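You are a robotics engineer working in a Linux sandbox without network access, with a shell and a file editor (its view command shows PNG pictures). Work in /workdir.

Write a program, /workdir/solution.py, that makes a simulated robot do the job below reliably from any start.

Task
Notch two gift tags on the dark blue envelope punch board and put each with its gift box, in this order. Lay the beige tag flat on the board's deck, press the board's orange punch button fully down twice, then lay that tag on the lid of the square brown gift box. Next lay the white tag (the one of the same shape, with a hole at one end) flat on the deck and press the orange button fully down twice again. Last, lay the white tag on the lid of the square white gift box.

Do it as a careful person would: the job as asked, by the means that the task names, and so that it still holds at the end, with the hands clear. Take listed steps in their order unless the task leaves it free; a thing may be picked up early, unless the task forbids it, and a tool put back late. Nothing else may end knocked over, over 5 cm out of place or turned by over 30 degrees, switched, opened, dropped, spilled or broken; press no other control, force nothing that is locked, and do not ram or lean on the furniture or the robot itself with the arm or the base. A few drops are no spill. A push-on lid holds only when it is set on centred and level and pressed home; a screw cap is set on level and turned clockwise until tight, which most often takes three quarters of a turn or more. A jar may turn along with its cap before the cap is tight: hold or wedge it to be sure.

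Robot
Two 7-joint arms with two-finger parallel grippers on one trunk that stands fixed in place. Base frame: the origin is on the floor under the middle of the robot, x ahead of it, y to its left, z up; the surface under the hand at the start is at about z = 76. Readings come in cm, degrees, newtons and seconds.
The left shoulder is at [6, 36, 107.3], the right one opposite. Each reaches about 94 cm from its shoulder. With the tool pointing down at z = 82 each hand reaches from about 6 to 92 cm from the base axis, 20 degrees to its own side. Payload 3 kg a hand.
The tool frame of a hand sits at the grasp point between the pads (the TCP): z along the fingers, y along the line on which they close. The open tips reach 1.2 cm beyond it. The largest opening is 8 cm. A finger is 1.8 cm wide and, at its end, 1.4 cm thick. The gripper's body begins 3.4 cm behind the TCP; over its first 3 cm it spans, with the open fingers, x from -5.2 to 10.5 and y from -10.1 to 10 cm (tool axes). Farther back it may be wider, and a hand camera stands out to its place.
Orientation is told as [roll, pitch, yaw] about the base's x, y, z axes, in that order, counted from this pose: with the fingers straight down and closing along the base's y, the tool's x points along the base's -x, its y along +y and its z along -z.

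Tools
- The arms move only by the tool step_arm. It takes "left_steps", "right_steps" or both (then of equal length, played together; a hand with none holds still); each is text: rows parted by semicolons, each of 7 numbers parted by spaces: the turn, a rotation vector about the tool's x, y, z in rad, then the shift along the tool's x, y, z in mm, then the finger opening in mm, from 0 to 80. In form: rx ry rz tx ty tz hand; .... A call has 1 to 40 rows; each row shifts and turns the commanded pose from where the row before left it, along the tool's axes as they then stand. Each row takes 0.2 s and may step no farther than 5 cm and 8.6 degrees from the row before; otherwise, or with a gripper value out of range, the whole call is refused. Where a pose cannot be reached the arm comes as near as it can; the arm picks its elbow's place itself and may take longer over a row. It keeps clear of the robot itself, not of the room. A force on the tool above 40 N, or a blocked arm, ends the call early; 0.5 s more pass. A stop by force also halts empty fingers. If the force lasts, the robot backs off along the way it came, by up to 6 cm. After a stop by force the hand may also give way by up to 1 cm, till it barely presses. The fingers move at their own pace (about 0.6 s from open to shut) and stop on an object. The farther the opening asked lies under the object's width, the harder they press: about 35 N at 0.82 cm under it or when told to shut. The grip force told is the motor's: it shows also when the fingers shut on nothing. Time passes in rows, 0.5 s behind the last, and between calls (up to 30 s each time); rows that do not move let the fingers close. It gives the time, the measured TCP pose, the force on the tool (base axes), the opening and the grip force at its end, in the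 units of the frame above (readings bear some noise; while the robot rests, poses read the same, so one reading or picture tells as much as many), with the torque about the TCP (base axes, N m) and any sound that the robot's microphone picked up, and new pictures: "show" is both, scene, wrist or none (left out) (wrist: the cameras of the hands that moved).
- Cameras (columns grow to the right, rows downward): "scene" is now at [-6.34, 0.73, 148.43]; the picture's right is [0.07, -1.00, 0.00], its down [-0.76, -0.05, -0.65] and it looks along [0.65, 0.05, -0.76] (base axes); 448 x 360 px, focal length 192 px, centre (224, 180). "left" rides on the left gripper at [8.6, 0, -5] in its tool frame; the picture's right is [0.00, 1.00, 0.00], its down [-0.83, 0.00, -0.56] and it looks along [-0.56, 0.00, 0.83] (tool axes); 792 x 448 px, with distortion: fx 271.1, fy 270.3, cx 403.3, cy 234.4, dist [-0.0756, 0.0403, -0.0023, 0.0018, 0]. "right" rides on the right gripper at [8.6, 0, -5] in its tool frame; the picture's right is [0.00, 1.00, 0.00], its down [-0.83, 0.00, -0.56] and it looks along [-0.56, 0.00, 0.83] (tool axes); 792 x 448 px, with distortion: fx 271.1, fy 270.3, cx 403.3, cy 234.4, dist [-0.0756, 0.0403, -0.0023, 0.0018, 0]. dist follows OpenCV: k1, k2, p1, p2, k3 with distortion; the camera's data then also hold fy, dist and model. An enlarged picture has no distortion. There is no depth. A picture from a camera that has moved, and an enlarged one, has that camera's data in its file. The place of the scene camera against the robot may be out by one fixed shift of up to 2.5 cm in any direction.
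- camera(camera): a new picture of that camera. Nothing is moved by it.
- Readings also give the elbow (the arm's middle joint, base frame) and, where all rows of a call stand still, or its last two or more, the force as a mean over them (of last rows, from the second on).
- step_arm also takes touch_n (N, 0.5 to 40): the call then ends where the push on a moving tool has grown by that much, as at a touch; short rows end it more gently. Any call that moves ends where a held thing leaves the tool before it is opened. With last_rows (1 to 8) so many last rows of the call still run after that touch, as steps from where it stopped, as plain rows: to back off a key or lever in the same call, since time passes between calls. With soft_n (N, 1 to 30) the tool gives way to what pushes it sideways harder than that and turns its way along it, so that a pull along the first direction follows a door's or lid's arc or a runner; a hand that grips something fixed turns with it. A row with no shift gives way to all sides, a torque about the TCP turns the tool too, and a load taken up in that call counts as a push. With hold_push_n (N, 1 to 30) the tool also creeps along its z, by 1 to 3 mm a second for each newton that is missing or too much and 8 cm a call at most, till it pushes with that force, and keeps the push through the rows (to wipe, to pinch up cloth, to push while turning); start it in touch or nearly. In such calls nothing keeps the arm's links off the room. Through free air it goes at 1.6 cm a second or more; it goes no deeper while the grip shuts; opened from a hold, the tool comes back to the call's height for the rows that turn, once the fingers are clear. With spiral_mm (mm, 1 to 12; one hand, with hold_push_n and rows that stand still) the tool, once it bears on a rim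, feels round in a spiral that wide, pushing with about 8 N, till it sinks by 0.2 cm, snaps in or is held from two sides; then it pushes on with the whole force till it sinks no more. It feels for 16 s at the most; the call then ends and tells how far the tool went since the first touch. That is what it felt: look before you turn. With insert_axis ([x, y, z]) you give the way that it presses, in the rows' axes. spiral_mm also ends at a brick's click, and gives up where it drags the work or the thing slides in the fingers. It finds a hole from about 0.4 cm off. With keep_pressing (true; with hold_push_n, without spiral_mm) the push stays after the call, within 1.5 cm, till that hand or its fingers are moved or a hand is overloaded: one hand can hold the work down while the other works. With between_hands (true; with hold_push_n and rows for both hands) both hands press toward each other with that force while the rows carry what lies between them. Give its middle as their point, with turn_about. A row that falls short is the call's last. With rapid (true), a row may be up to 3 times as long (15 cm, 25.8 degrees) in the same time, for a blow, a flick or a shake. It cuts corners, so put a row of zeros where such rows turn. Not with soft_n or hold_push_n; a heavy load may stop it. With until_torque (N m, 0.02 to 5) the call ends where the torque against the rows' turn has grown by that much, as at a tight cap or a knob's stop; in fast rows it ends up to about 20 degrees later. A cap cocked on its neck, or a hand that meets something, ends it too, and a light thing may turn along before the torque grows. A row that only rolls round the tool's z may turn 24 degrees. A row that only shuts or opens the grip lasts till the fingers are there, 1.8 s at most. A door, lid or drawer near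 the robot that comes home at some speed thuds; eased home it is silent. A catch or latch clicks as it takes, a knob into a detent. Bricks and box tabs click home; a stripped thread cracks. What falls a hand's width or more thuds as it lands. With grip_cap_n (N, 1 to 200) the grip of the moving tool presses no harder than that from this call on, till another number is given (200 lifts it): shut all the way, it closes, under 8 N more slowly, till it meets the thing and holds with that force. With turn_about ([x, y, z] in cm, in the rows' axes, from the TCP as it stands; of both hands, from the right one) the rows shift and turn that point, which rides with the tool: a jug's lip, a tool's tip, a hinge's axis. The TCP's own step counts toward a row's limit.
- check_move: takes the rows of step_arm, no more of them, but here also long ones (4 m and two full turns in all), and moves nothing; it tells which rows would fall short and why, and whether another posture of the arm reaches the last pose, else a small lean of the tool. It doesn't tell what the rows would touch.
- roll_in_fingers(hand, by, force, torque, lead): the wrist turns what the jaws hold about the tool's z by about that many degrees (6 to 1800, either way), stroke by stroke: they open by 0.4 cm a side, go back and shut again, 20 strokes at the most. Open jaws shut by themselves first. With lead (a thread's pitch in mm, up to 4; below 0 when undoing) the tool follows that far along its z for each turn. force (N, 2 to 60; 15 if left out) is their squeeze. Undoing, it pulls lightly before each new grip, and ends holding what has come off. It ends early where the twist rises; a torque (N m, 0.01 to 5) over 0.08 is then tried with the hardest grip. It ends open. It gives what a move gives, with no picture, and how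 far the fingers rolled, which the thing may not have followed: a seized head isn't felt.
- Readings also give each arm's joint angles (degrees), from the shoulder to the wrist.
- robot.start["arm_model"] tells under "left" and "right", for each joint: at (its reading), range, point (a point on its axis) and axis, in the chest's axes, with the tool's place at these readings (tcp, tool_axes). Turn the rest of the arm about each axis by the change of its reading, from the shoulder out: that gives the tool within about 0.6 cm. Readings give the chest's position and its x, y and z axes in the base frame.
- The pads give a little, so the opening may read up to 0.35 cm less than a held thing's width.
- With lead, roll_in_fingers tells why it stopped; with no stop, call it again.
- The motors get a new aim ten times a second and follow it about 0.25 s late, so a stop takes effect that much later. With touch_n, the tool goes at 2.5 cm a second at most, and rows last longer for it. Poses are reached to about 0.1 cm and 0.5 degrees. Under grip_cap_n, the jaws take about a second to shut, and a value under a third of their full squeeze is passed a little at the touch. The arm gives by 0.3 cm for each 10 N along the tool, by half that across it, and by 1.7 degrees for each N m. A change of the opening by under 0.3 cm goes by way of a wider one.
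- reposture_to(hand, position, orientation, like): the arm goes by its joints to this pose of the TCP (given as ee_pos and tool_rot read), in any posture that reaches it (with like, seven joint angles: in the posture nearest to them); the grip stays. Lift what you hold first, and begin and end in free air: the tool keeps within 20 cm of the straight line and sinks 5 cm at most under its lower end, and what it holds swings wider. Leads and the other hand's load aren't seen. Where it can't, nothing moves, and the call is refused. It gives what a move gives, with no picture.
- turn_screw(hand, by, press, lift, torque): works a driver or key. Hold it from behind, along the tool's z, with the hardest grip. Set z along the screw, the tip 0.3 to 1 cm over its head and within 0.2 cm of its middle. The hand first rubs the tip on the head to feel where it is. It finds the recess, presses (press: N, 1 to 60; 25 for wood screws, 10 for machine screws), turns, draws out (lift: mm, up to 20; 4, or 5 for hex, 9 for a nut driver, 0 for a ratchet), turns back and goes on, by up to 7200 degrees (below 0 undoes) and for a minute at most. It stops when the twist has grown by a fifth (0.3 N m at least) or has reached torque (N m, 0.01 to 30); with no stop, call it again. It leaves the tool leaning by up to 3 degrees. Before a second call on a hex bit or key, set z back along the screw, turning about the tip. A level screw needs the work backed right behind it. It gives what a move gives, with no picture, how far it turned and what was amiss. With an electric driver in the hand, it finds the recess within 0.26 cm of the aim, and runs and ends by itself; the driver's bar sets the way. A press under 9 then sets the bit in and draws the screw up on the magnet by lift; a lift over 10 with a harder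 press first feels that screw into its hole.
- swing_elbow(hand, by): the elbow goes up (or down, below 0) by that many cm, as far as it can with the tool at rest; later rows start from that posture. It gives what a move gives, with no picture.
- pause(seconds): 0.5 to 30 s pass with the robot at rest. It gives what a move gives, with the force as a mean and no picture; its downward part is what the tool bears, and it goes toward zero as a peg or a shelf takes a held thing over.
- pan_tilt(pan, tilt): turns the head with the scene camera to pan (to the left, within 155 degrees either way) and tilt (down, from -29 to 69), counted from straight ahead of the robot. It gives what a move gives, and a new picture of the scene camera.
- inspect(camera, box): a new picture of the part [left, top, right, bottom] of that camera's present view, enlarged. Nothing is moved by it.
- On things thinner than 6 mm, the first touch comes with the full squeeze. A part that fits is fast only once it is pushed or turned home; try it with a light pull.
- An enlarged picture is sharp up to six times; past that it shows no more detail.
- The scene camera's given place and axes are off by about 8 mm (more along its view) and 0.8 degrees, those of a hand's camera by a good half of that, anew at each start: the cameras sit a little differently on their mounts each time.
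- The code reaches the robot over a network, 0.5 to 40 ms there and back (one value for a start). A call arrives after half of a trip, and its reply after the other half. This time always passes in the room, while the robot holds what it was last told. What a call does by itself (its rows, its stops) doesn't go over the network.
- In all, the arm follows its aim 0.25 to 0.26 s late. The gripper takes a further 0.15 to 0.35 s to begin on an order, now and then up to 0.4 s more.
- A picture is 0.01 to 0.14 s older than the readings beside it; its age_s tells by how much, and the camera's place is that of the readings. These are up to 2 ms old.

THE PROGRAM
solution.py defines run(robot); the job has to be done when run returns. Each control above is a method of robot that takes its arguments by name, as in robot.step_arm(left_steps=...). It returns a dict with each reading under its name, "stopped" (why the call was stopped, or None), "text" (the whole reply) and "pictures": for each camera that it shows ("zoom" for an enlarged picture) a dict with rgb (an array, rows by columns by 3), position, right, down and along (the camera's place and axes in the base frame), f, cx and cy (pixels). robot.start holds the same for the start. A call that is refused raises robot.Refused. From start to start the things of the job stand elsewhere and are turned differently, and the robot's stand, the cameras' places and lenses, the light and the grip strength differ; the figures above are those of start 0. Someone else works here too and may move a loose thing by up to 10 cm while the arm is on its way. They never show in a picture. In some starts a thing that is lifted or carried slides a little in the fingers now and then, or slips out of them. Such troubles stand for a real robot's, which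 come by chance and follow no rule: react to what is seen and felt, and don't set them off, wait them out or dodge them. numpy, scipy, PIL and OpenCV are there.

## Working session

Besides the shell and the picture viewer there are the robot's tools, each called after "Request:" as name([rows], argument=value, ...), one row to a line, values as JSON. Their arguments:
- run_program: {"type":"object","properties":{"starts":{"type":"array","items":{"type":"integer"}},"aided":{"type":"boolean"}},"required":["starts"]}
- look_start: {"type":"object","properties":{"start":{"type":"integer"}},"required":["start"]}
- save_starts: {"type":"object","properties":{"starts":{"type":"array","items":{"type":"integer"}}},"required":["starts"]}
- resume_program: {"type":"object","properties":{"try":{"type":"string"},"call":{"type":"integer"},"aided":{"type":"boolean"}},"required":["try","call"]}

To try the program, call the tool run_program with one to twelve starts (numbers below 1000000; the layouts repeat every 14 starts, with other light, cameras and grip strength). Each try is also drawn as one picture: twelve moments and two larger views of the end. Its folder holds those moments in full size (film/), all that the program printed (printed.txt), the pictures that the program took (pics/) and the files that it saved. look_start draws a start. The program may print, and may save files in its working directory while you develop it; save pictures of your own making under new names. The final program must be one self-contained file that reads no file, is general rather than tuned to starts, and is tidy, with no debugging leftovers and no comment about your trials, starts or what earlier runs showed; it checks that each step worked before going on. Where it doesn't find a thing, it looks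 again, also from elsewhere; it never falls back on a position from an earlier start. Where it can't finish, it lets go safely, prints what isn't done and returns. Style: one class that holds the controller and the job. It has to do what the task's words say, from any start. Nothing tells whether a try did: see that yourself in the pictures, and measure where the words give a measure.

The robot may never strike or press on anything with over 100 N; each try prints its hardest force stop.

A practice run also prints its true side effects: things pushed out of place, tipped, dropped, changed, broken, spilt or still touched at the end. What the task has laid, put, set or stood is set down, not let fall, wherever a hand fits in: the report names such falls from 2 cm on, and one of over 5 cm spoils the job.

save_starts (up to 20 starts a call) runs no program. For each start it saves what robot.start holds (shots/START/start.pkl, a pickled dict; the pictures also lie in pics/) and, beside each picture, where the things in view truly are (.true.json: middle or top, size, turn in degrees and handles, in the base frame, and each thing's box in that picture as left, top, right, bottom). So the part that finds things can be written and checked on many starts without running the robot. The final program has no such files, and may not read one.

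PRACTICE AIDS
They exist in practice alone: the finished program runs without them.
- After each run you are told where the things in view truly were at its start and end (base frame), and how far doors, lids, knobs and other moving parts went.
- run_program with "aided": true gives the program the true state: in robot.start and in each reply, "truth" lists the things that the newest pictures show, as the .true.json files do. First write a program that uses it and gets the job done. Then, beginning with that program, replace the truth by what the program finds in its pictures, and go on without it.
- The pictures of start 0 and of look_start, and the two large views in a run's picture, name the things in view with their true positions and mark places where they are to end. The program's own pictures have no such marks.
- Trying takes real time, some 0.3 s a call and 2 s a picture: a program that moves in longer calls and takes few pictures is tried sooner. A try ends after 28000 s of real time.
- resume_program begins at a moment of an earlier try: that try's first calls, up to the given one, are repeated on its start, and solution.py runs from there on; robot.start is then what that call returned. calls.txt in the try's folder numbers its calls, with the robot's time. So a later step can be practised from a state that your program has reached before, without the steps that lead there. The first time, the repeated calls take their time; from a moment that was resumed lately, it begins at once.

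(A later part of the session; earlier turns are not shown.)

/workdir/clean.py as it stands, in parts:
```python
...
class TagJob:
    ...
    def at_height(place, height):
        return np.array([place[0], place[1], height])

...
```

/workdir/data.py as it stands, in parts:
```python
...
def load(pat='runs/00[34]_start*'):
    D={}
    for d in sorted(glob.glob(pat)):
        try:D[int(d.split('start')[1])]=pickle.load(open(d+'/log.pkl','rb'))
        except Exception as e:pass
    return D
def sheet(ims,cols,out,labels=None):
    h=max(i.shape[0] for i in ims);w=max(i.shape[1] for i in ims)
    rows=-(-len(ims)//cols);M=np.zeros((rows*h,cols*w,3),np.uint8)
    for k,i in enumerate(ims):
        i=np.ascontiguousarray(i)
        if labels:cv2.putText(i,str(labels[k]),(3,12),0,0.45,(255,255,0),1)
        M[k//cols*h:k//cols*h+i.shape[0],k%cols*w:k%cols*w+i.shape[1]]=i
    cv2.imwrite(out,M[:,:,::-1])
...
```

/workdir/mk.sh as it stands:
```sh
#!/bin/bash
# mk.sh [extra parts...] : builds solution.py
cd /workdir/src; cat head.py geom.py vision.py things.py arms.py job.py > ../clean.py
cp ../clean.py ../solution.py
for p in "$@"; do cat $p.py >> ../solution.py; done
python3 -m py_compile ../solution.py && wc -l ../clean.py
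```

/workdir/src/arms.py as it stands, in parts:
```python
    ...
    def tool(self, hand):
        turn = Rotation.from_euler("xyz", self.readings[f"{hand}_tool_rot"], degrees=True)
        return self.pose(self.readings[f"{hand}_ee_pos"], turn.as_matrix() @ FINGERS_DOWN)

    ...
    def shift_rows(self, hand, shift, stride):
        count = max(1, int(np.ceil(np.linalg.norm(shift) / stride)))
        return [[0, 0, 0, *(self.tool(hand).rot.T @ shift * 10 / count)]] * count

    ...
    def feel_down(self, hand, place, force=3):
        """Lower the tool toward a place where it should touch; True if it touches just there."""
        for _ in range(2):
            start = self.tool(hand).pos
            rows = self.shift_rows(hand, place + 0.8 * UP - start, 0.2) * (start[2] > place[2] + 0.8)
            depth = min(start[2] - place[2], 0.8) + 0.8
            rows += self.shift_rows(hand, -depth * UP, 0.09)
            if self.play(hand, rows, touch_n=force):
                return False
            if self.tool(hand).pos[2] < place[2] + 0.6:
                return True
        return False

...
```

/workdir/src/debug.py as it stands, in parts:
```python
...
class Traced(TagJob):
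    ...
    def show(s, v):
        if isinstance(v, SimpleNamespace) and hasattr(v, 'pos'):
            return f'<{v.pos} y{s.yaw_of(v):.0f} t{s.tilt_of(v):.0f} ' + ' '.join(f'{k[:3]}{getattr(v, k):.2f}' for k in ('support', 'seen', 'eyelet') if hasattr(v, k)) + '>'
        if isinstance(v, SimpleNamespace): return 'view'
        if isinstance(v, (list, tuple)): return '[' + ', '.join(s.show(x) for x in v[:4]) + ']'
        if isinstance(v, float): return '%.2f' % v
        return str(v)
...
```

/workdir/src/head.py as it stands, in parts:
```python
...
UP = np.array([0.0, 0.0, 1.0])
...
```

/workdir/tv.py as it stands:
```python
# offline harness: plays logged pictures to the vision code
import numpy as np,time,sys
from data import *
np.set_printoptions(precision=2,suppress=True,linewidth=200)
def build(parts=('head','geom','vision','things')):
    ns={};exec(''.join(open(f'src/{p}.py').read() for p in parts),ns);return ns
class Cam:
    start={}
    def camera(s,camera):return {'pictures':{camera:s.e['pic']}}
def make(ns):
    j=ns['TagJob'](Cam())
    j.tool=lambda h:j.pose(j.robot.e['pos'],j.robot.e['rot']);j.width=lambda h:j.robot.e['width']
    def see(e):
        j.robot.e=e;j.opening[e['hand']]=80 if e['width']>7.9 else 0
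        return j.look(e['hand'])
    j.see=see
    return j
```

Request:
run_program(starts=[0,10], aided=true)

```text
start 0: the program ran to its end; ended at 29 s after 16 calls; force stops 0; side effects: none; picture: runs/005_start0/film.png
truly, at the start (base frame, cm): chipboard tag middle [54.1, 9.9, 76.1], turned 116.0 degrees; punch board deck top [74.0, 0.3, 77.2], turned -90.0 degrees; orange punch button middle [82.5, -1.7, 79.1], slid to -0.0 (shut 0.0, open 0.8); brown gift box lid top [55.0, -14.0, 79.7], turned -90.0 degrees; chipboard tag middle [55.1, 22.4, 76.1], turned -168.0 degrees; white gift box lid top [55.0, -27.0, 79.7], turned -90.0 degrees; card square middle [70.4, 33.5, 76.3]; gift box lid middle [55.0, -27.0, 78.9], turned -90.0 degrees; gift box middle [55.0, -27.0, 77.7], turned -90.0 degrees; craft mat middle [78.1, 31.5, 76.1], turned -86.0 degrees; gift box lid middle [55.0, -14.0, 78.9], turned -90.0 degrees; circle punch lever middle [69.7, -32.6, 80.2], turned to -0.0 degrees (shut 0.0, open 7.0); gift box middle [55.0, -14.0, 77.7], turned -90.0 degrees; ruler middle [79.0, 45.5, 76.1], turned 2.0 degrees; card square middle [84.4, 35.1, 76.3]; kitchen scale tare button middle [66.8, 57.9, 77.9], slid to -0.0 (shut 0.0, open 0.2)
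truly, at the end (base frame, cm): chipboard tag middle [54.1, 9.9, 76.1], turned 116.0 degrees; punch board deck top [74.0, 0.3, 77.2], turned -90.0 degrees; orange punch button middle [82.5, -1.7, 79.1], slid to -0.0 (shut 0.0, open 0.8); brown gift box lid top [55.0, -14.0, 79.7], turned -90.0 degrees; chipboard tag middle [55.1, 22.4, 76.1], turned -168.0 degrees; white gift box lid top [55.0, -27.0, 79.7], turned -90.0 degrees; gift box lid middle [55.0, -14.0, 78.9], turned -90.0 degrees; gift box middle [55.0, -14.0, 77.7], turned -90.0 degrees; envelope punch board middle [76.6, -1.8, 77.5], turned -90.0 degrees; grid paper pad middle [79.9, -1.5, 76.2], turned -86.0 degrees; card square middle [70.4, 33.5, 76.3]; gift box lid middle [55.0, -27.0, 78.9], turned -90.0 degrees; craft mat middle [78.1, 31.5, 76.1], turned -86.0 degrees; gift box middle [55.0, -27.0, 77.7], turned -90.0 degrees; scoring tool middle [79.7, -18.0, 76.7], turned 13.0 degrees; web address sign middle [91.0, 0.0, 76.4]
truly, parts that move: orange punch button slides from 0 (shut) to 8 (open) mm: -0 at the start, -0 to -0 on the way, -0 at the end; circle punch lever turns from 0 (shut) to 7 (open) degrees: -0 at the start, -0 to -0 on the way, -0 at the end; kitchen scale tare button slides from 0 (shut) to 2 (open) mm: -0 at the start, -0 to -0 on the way, -0 at the end; heart punch lever turns from 0 (shut) to 7 (open) degrees: -0 at the start, -0 to -0 on the way, -0 at the end
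Traceback (most recent call last):
  File "solution.py", line 980, in run
    try: job.do()
         ~~~~~~^^
  File "solution.py", line 915, in do
    action(name, box)
    ~~~~~~^^^^^^^^^^^
  File "solution.py", line 891, in notch
    self.lay(name, BOARD)
    ~~~~~~~~^^^^^^^^^^^^^
  File "solution.py", line 969, in method
    try: r = getattr(super(Traced, s), name)(*a, **k)
             ~~~~~~~~~~~~~~~~~~~~~~~~~~~~~~~^^^^^^^^^
  File "solution.py", line 850, in lay
    elif self.pick_up(name, hand, place):
         ~~~~~~~~~~~~^^^^^^^^^^^^^^^^^^^
  File "solution.py", line 969, in method
    try: r = getattr(super(Traced, s), name)(*a, **k)
             ~~~~~~~~~~~~~~~~~~~~~~~~~~~~~~~^^^^^^^^^
  File "solution.py", line 758, in pick_up
    if not self.feel_down(hand, place):
           ~~~~~~~~~~~~~~^^^^^^^^^^^^^
  File "solution.py", line 532, in feel_down
    rows = self.shift_rows(hand, place + 0.8 * UP - start, 0.2) * (start[2] > place[2] + 0.8)
           ~~~~~~~~~~~~~~~~~~~~~~~~~~~~~~~~~~~~~~~~~~~~~~~~~~~~~^~~~~~~~~~~~~~~~~~~~~~~~~~~~~
TypeError: can't multiply sequence by non-int of type 'numpy.bool'
t 29.4 looks 6 []

start 10: the program ran to its end; ended at 32 s after 16 calls; force stops 0; side effects: none; picture: runs/005_start10/film.png
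truly, at the start (base frame, cm): chipboard tag middle [65.7, 2.6, 76.1], turned -77.0 degrees; punch board deck top [79.0, 0.3, 77.2], turned -90.0 degrees; orange punch button middle [87.5, -1.7, 79.1], slid to -0.0 (shut 0.0, open 0.8); brown gift box lid top [60.0, -14.0, 79.7], turned -90.0 degrees; chipboard tag middle [51.9, 4.7, 76.1], turned -111.0 degrees; white gift box lid top [60.0, -27.0, 79.7], turned -90.0 degrees; gift box lid middle [60.0, -14.0, 78.9], turned -90.0 degrees; gift box lid middle [60.0, -27.0, 78.9], turned -90.0 degrees; gift box middle [60.0, -14.0, 77.7], turned -90.0 degrees; gift box middle [60.0, -27.0, 77.7], turned -90.0 degrees; card square middle [75.4, 33.5, 76.3]; craft mat middle [83.1, 31.5, 76.1], turned -86.0 degrees; circle punch lever middle [74.7, -32.6, 80.2], turned to -0.0 degrees (shut 0.0, open 7.0); circle punch middle [75.3, -32.5, 77.5], turned -86.0 degrees; card square middle [89.4, 35.1, 76.3]; envelope punch board middle [81.6, -1.8, 77.5], turned -90.0 degrees
truly, at the end (base frame, cm): chipboard tag middle [65.7, 2.6, 76.1], turned -77.0 degrees; punch board deck top [79.0, 0.3, 77.2], turned -90.0 degrees; orange punch button middle [87.5, -1.7, 79.1], slid to -0.0 (shut 0.0, open 0.8); brown gift box lid top [60.0, -14.0, 79.7], turned -90.0 degrees; chipboard tag middle [51.9, 4.7, 76.1], turned -111.0 degrees; white gift box lid top [60.0, -27.0, 79.7], turned -90.0 degrees; envelope punch board middle [81.6, -1.8, 77.5], turned -90.0 degrees; gift box lid middle [60.0, -14.0, 78.9], turned -90.0 degrees; gift box middle [60.0, -14.0, 77.7], turned -90.0 degrees; grid paper pad middle [84.9, -1.5, 76.2], turned -86.0 degrees; scoring tool middle [84.7, -18.0, 76.7], turned 13.0 degrees; gift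 box lid middle [60.0, -27.0, 78.9], turned -90.0 degrees; gift box middle [60.0, -27.0, 77.7], turned -90.0 degrees; web address sign middle [96.0, 0.0, 76.4]; card square middle [75.4, 33.5, 76.3]; craft mat middle [83.1, 31.5, 76.1], turned -86.0 degrees
truly, parts that move: orange punch button slides from 0 (shut) to 8 (open) mm: -0 at the start, -0 to -0 on the way, -0 at the end; circle punch lever turns from 0 (shut) to 7 (open) degrees: -0 at the start, -0 to -0 on the way, -0 at the end; heart punch lever turns from 0 (shut) to 7 (open) degrees: -0 at the start, -0 to -0 on the way, -0 at the end; flower embosser lever turns from 0 (shut) to 7 (open) degrees: -0 at the start, -0 to -0 on the way, -0 at the end
Traceback (most recent call last):
  File "solution.py", line 980, in run
    try: job.do()
         ~~~~~~^^
  File "solution.py", line 915, in do
    action(name, box)
    ~~~~~~^^^^^^^^^^^
  File "solution.py", line 891, in notch
    self.lay(name, BOARD)
    ~~~~~~~~^^^^^^^^^^^^^
  File "solution.py", line 969, in method
    try: r = getattr(super(Traced, s), name)(*a, **k)
             ~~~~~~~~~~~~~~~~~~~~~~~~~~~~~~~^^^^^^^^^
  File "solution.py", line 850, in lay
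    elif self.pick_up(name, hand, place):
         ~~~~~~~~~~~~^^^^^^^^^^^^^^^^^^^
  File "solution.py", line 969, in method
    try: r = getattr(super(Traced, s), name)(*a, **k)
             ~~~~~~~~~~~~~~~~~~~~~~~~~~~~~~~^^^^^^^^^
  File "solution.py", line 758, in pick_up
    if not self.feel_down(hand, place):
           ~~~~~~~~~~~~~~^^^^^^^^^^^^^
  File "solution.py", line 532, in feel_down
    rows = self.shift_rows(hand, place + 0.8 * UP - start, 0.2) * (start[2] > place[2] + 0.8)
           ~~~~~~~~~~~~~~~~~~~~~~~~~~~~~~~~~~~~~~~~~~~~~~~~~~~~~^~~~~~~~~~~~~~~~~~~~~~~~~~~~~
TypeError: can't multiply sequence by non-int of type 'numpy.bool'
t 32.2 looks 6 []
```

```bash
cd /workdir && python3 - <<'EOF'
s=open('src/arms.py').read()
s=s.replace('''            start = self.tool(hand).pos
            rows = self.shift_rows(hand, place + 0.8 * UP - start, 0.2) * (start[2] > place[2] + 0.8)
            depth = min(start[2] - place[2], 0.8) + 0.8
            rows += self.shift_rows(hand, -depth * UP, 0.09)
''','''            start = self.tool(hand).pos
            near = self.at_height(place, min(start[2], place[2] + 0.8))
            rows = (self.shift_rows(hand, near - start, 0.2)
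                    + self.shift_rows(hand, place - 0.8 * UP - near, 0.09))
''')
open('src/arms.py','w').write(s)
EOF
./mk.sh debug debug_run
```

```text
927 ../clean.py
```

Request:
run_program(starts=[10], aided=true)

```text
start 10: the program ran to its end; ended at 350 s after 164 calls; force stops 0; side effects: gift tag doesn't lie flat; picture: runs/006_start10/film.png
truly, at the start (base frame, cm): chipboard tag middle [65.7, 2.6, 76.1], turned -77.0 degrees; punch board deck top [79.0, 0.3, 77.2], turned -90.0 degrees; orange punch button middle [87.5, -1.7, 79.1], slid to -0.0 (shut 0.0, open 0.8); brown gift box lid top [60.0, -14.0, 79.7], turned -90.0 degrees; chipboard tag middle [51.9, 4.7, 76.1], turned -111.0 degrees; white gift box lid top [60.0, -27.0, 79.7], turned -90.0 degrees; gift box lid middle [60.0, -14.0, 78.9], turned -90.0 degrees; gift box lid middle [60.0, -27.0, 78.9], turned -90.0 degrees; gift box middle [60.0, -14.0, 77.7], turned -90.0 degrees; gift box middle [60.0, -27.0, 77.7], turned -90.0 degrees; card square middle [75.4, 33.5, 76.3]; craft mat middle [83.1, 31.5, 76.1], turned -86.0 degrees; circle punch lever middle [74.7, -32.6, 80.2], turned to -0.0 degrees (shut 0.0, open 7.0); circle punch middle [75.3, -32.5, 77.5], turned -86.0 degrees; card square middle [89.4, 35.1, 76.3]; envelope punch board middle [81.6, -1.8, 77.5], turned -90.0 degrees
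truly, at the end (base frame, cm): chipboard tag middle [60.0, -13.9, 79.8], turned 179.0 degrees; punch board deck top [78.9, 0.3, 77.2], turned -90.0 degrees; orange punch button middle [87.4, -1.7, 79.1], slid to -0.0 (shut 0.0, open 0.8); brown gift box lid top [60.0, -14.0, 79.7], turned -90.0 degrees; chipboard tag middle [66.7, -24.1, 78.3], turned -166.0 degrees; white gift box lid top [59.9, -27.1, 79.7], turned -89.0 degrees; gift box lid middle [59.9, -27.1, 78.9], turned -89.0 degrees; gift box middle [60.0, -27.0, 77.7], turned -90.0 degrees; card square middle [55.0, 55.0, 76.0]; gift box lid middle [60.0, -14.0, 78.9], turned -90.0 degrees; gift box middle [60.0, -14.0, 77.7], turned -90.0 degrees; circle punch lever middle [73.6, -29.7, 80.2], turned to -0.0 degrees (shut 0.0, open 7.0); heart punch lever middle [75.4, -43.5, 80.3], turned to -0.0 degrees (shut 0.0, open 7.0)
truly, parts that move: orange punch button slides from 0 (shut) to 8 (open) mm: -0 at the start, -0 to 8 on the way, -0 at the end; circle punch lever turns from 0 (shut) to 7 (open) degrees: -0 at the start, -0 to 1 on the way, -0 at the end; heart punch lever turns from 0 (shut) to 7 (open) degrees: -0 at the start, -0 to -0 on the way, -0 at the end; flower embosser lever turns from 0 (shut) to 7 (open) degrees: -0 at the start, -0 to -0 on the way, -0 at the end; green ink pad lid turns from 0 (shut) to 180 (open) degrees: -0 at the start, -0 to -0 on the way, -0 at the end
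Stopped: the white tag was not found. Not done: lay the white tag on the white box; check the beige tag once more.
t 349.7 looks 36 ['237  the held thing left the tool; t', '237 no-sight_lid', '245 no-pick_up', '253 no-pick_up', '261 no-pick_up', '263 slide_free', '282 no-find', '287 no-find', '296 no-find', '304 no-find', '314 no-find', '321 no-find', '328 no-find', '334 no-find', '342 no-find']
```

```bash
cd /workdir && awk '$1>=225 && $1<=284' runs/006_start10/trace.txt | cut -c1-200
```

```text
 225.0      . r 1 [76.26, -0.53, 81.79] [0.1, -0.2, 87.6] F [-0.3, 0.3, 1.2] w 6.58   
 230.5      . r 30 [76.5, -0.48, 78.44] [0.1, -0.2, 87.7] F [0.6, 0.5, 0.6] w 6.58 {'touch_n': 3}  the force on the tool changed by as much as was a 
 232.1      . r 1 [76.44, -0.5, 78.45] [0.1, -0.2, 87.7] F [0.0, 0.9, -0.4] w 5.28   
 232.1    => pick_up True
 232.1    deliver white tag right white box
 232.1      sight_lid white tag right white box
 233.5        . r 4 [76.44, -0.51, 81.63] [0.6, 0.1, 87.6] F [0.7, 0.2, 0.9] w 5.28   
 237.4        . r 16 [63.77, -26.03, 81.7] [-0.1, -0.6, 3.5] F [-0.8, -0.4, 0.0] w 0.0   the held thing left the tool; the commanded pose  
 237.4      => sight_lid False
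 237.4    => deliver False
 237.4    locate white tag [ 59.71 -26.95  79.7 ]
 238.9      . r 5 [63.72, -26.0, 87.96] [-0.1, -0.6, 3.7] F [-0.5, 0.1, -1.1] w 0.0   
 239.8      . r 2 [65.57, -22.53, 91.28] [0.2, 0.0, 3.2] F [-0.6, -0.3, -0.1] w 7.98   
 239.8      LOOK 20 [([60.0, -13.9, 79.8], 179.0, 0), ([66.6, -24.5, 78.3], -169.0, 28)]
 239.8      find white tag view <[ 65.5  -22.45  77.2 ] y4 t1 > 14.00
 239.8      => find [<[ 66.89 -24.18  79.07] y-166 t19 sup0.55 see1.00 eye0.60>]
 239.8    grasp_place white tag right
 239.8    => grasp_place [ 66.89 -24.18  80.1 ]
 239.8    pick_up white tag right [ 66.89 -24.18  80.1 ]
 244.2      . r 2 [66.89, -24.17, 92.05] [0.3, 0.0, 14.5] F [-0.2, 0.5, 0.5] w 6.59   
 245.4      . r 3 [66.95, -24.15, 83.12] [0.1, -0.1, 14.5] F [-0.4, 0.7, -0.3] w 6.59   
 245.4      LOOK 21 [([60.0, -13.9, 79.8], 179.0, 0), ([66.6, -24.5, 78.3], -169.0, 28)]
 245.4    => pick_up False
 245.4    locate white tag [ 59.71 -26.95  79.7 ]
 247.2      . r 5 [66.95, -24.05, 87.96] [-0.4, 0.0, 14.5] F [0.2, 0.1, -0.5] w 6.59   
 248.1      . r 2 [66.89, -24.31, 93.09] [0.1, -0.2, 14.5] F [0.0, -0.7, 0.4] w 7.95   
 248.1      LOOK 22 [([60.0, -13.9, 79.8], 179.0, 0), ([66.6, -24.5, 78.3], -169.0, 28)]
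 248.1      find white tag view <[ 66.89 -24.18  79.07] y-166 t19 sup0.55 see1.00 eye0.60> 14.00
 248.1      => find [<[ 66.78 -24.36  79.25] y-167 t19 sup0.54 see1.00 eye0.61>]
 248.1    grasp_place white tag right
 248.1    => grasp_place [ 66.78 -24.36  80.28]
 248.1    pick_up white tag right [ 66.78 -24.36  80.28]
 251.9      . r 1 [66.81, -24.42, 92.38] [0.3, 0.3, 13.1] F [-0.7, -0.3, 0.3] w 6.57   
 253.1      . r 3 [66.82, -24.31, 83.31] [0.1, -0.1, 13.0] F [0.0, 0.0, 0.4] w 6.57   
 253.1      LOOK 23 [([60.0, -13.9, 79.8], 179.0, 0), ([66.6, -24.5, 78.3], -169.0, 28)]
 253.1    => pick_up False
 253.1    locate white tag [ 59.71 -26.95  79.7 ]
 254.8      . r 5 [66.71, -24.28, 87.95] [0.0, -0.1, 13.0] F [-0.1, 0.1, -0.1] w 6.57   
 255.7      . r 2 [66.73, -24.35, 93.27] [0.1, 0.0, 13.5] F [0.7, 0.8, -0.5] w 7.96   
 255.7      LOOK 24 [([60.0, -13.9, 79.8], 179.0, 0), ([66.6, -24.5, 78.3], -169.0, 28)]
 255.7      find white tag view <[ 66.78 -24.36  79.25] y-167 t19 sup0.54 see1.00 eye0.61> 14.00
 255.7      => find [<[ 66.96 -24.4   79.02] y-168 t19 sup0.51 see1.00 eye0.67>]
 255.7    grasp_place white tag right
 255.7    => grasp_place [ 66.96 -24.4   80.05]
 255.7    pick_up white tag right [ 66.96 -24.4   80.05]
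 259.7      . r 1 [67.0, -24.48, 92.09] [-0.3, 0.1, 12.0] F [0.4, 0.0, -0.3] w 6.57   
 260.8      . r 3 [67.02, -24.33, 82.95] [0.0, -0.3, 11.5] F [0.3, 0.6, 0.8] w 6.57   
 260.8      LOOK 25 [([60.0, -13.9, 79.8], 179.0, 0), ([66.6, -24.5, 78.3], -169.0, 28)]
 260.8    => pick_up False
 260.8    locate white tag [ 59.71 -26.95  79.7 ]
 262.5      . r 5 [66.98, -24.27, 88.01] [0.0, -0.3, 11.6] F [-0.7, 0.5, -0.1] w 6.57   
 263.4      . r 2 [67.04, -24.48, 93.02] [0.2, 0.2, 11.6] F [0.2, 0.2, -1.2] w 7.98   
 263.4      LOOK 26 [([60.0, -13.9, 79.8], 179.0, 0), ([66.6, -24.5, 78.3], -169.0, 28)]
 263.4      find white tag view <[ 66.96 -24.4   79.02] y-168 t19 sup0.51 see1.00 eye0.67> 14.00
 263.4      => find [<[ 66.92 -24.5   78.9 ] y-170 t19 sup0.51 see1.00 eye0.67>]
 263.4    grasp_place white tag right
 263.4    slide_free white tag
 263.4      way_to_open_ground white tag
 263.4      => way_to_open_ground [-1.  5.  0.]
 268.1      . r 1 [69.64, -25.09, 93.23] [-0.2, 0.2, 11.2] F [-0.2, -0.4, 0.7] w 0.0   
 269.3      . r 3 [69.69, -24.98, 81.73] [0.1, -0.4, 10.7] F [0.1, -0.4, 0.5] w 0.0   
 275.3      . r 27 [69.77, -24.92, 78.61] [0.0, -0.4, 10.7] F [0.0, 0.0, -0.3] w 0.0 {'touch_n': 2}  the force on the tool changed by as much as was a 
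 279.2      . r 17 [68.82, -19.92, 78.43] [-0.2, -0.4, 10.7] F [-0.3, -1.3, 2.8] w 0.0 {'hold_push_n': 3}  
 280.9      . r 6 [68.81, -19.98, 87.88] [0.0, -0.2, 10.7] F [-0.6, -0.7, 0.7] w 0.0   
 280.9    locate white tag [ 59.71 -26.95  79.7 ]
 282.3      . r 2 [65.89, -19.44, 90.05] [0.2, 0.1, 0.4] F [0.2, -0.3, 0.5] w 8.02   
 282.3      LOOK 27 [([60.0, -13.9, 79.8], 179.0, 0), ([66.7, -24.1, 78.3], -166.0, 29)]
 282.3      find white tag view <[ 65.92 -19.5   76.  ] y0 t0 > 14.00
 282.3      => find []
```

View /workdir/runs/006_start10/film.png

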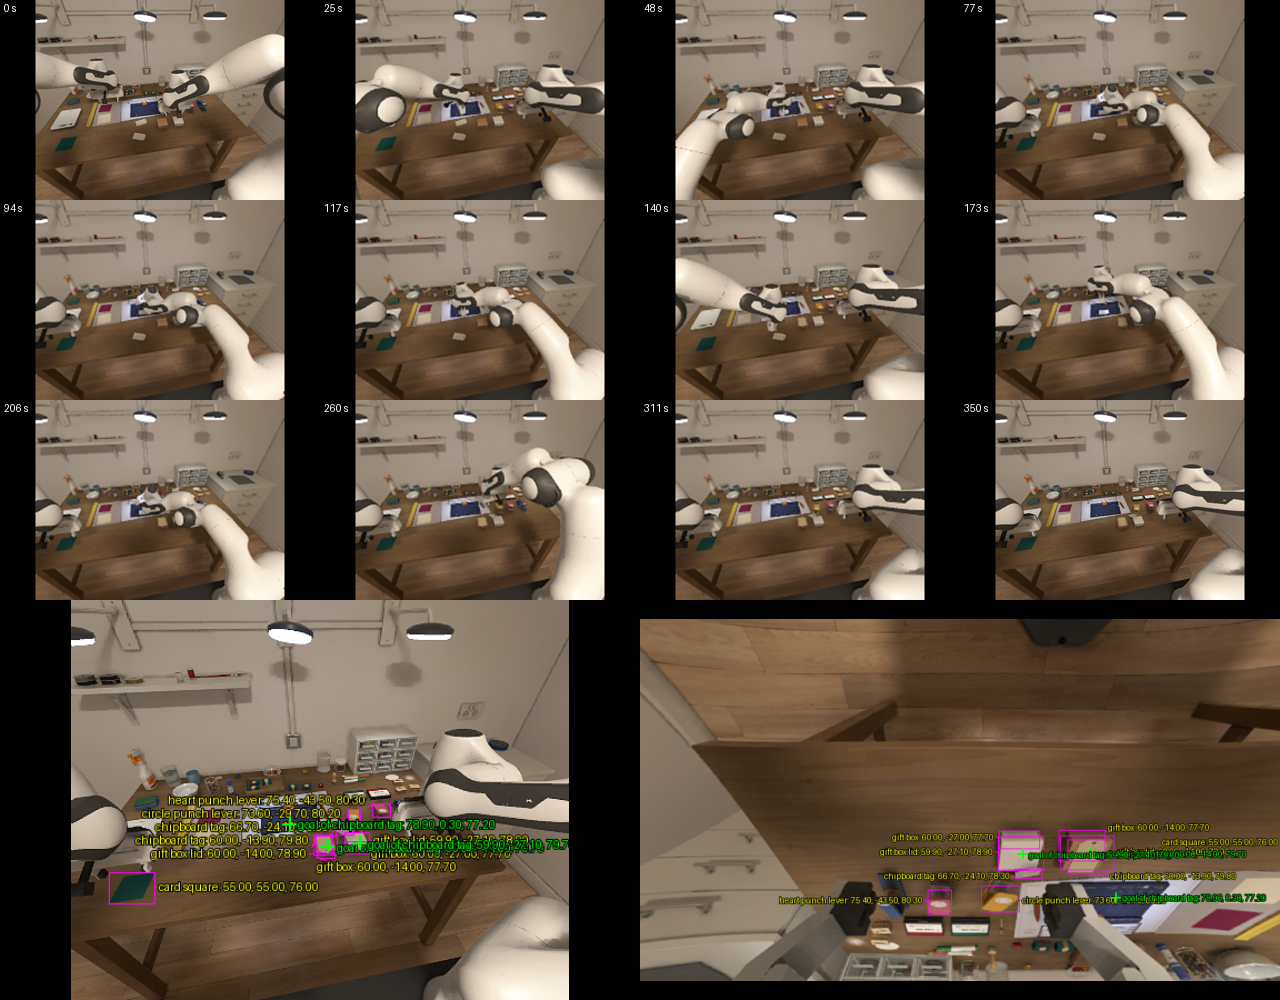

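```bash
cd /workdir && cat > show.py <<'EOF'
# show.py run idx... : logged pictures with true tag outlines
from tv import *
L=pickle.load(open(f'runs/{sys.argv[1]}/log.pkl','rb'))
ims=[np.clip(L[int(i)]['pic']['rgb'][::-1,::-1]*1.3,0,255).astype(np.uint8) for i in sys.argv[2:]]
sheet(ims,2,'v/a.png',sys.argv[2:])
EOF
python3 show.py 006_start10 20 21 27 28
```

```text
(no output)
```

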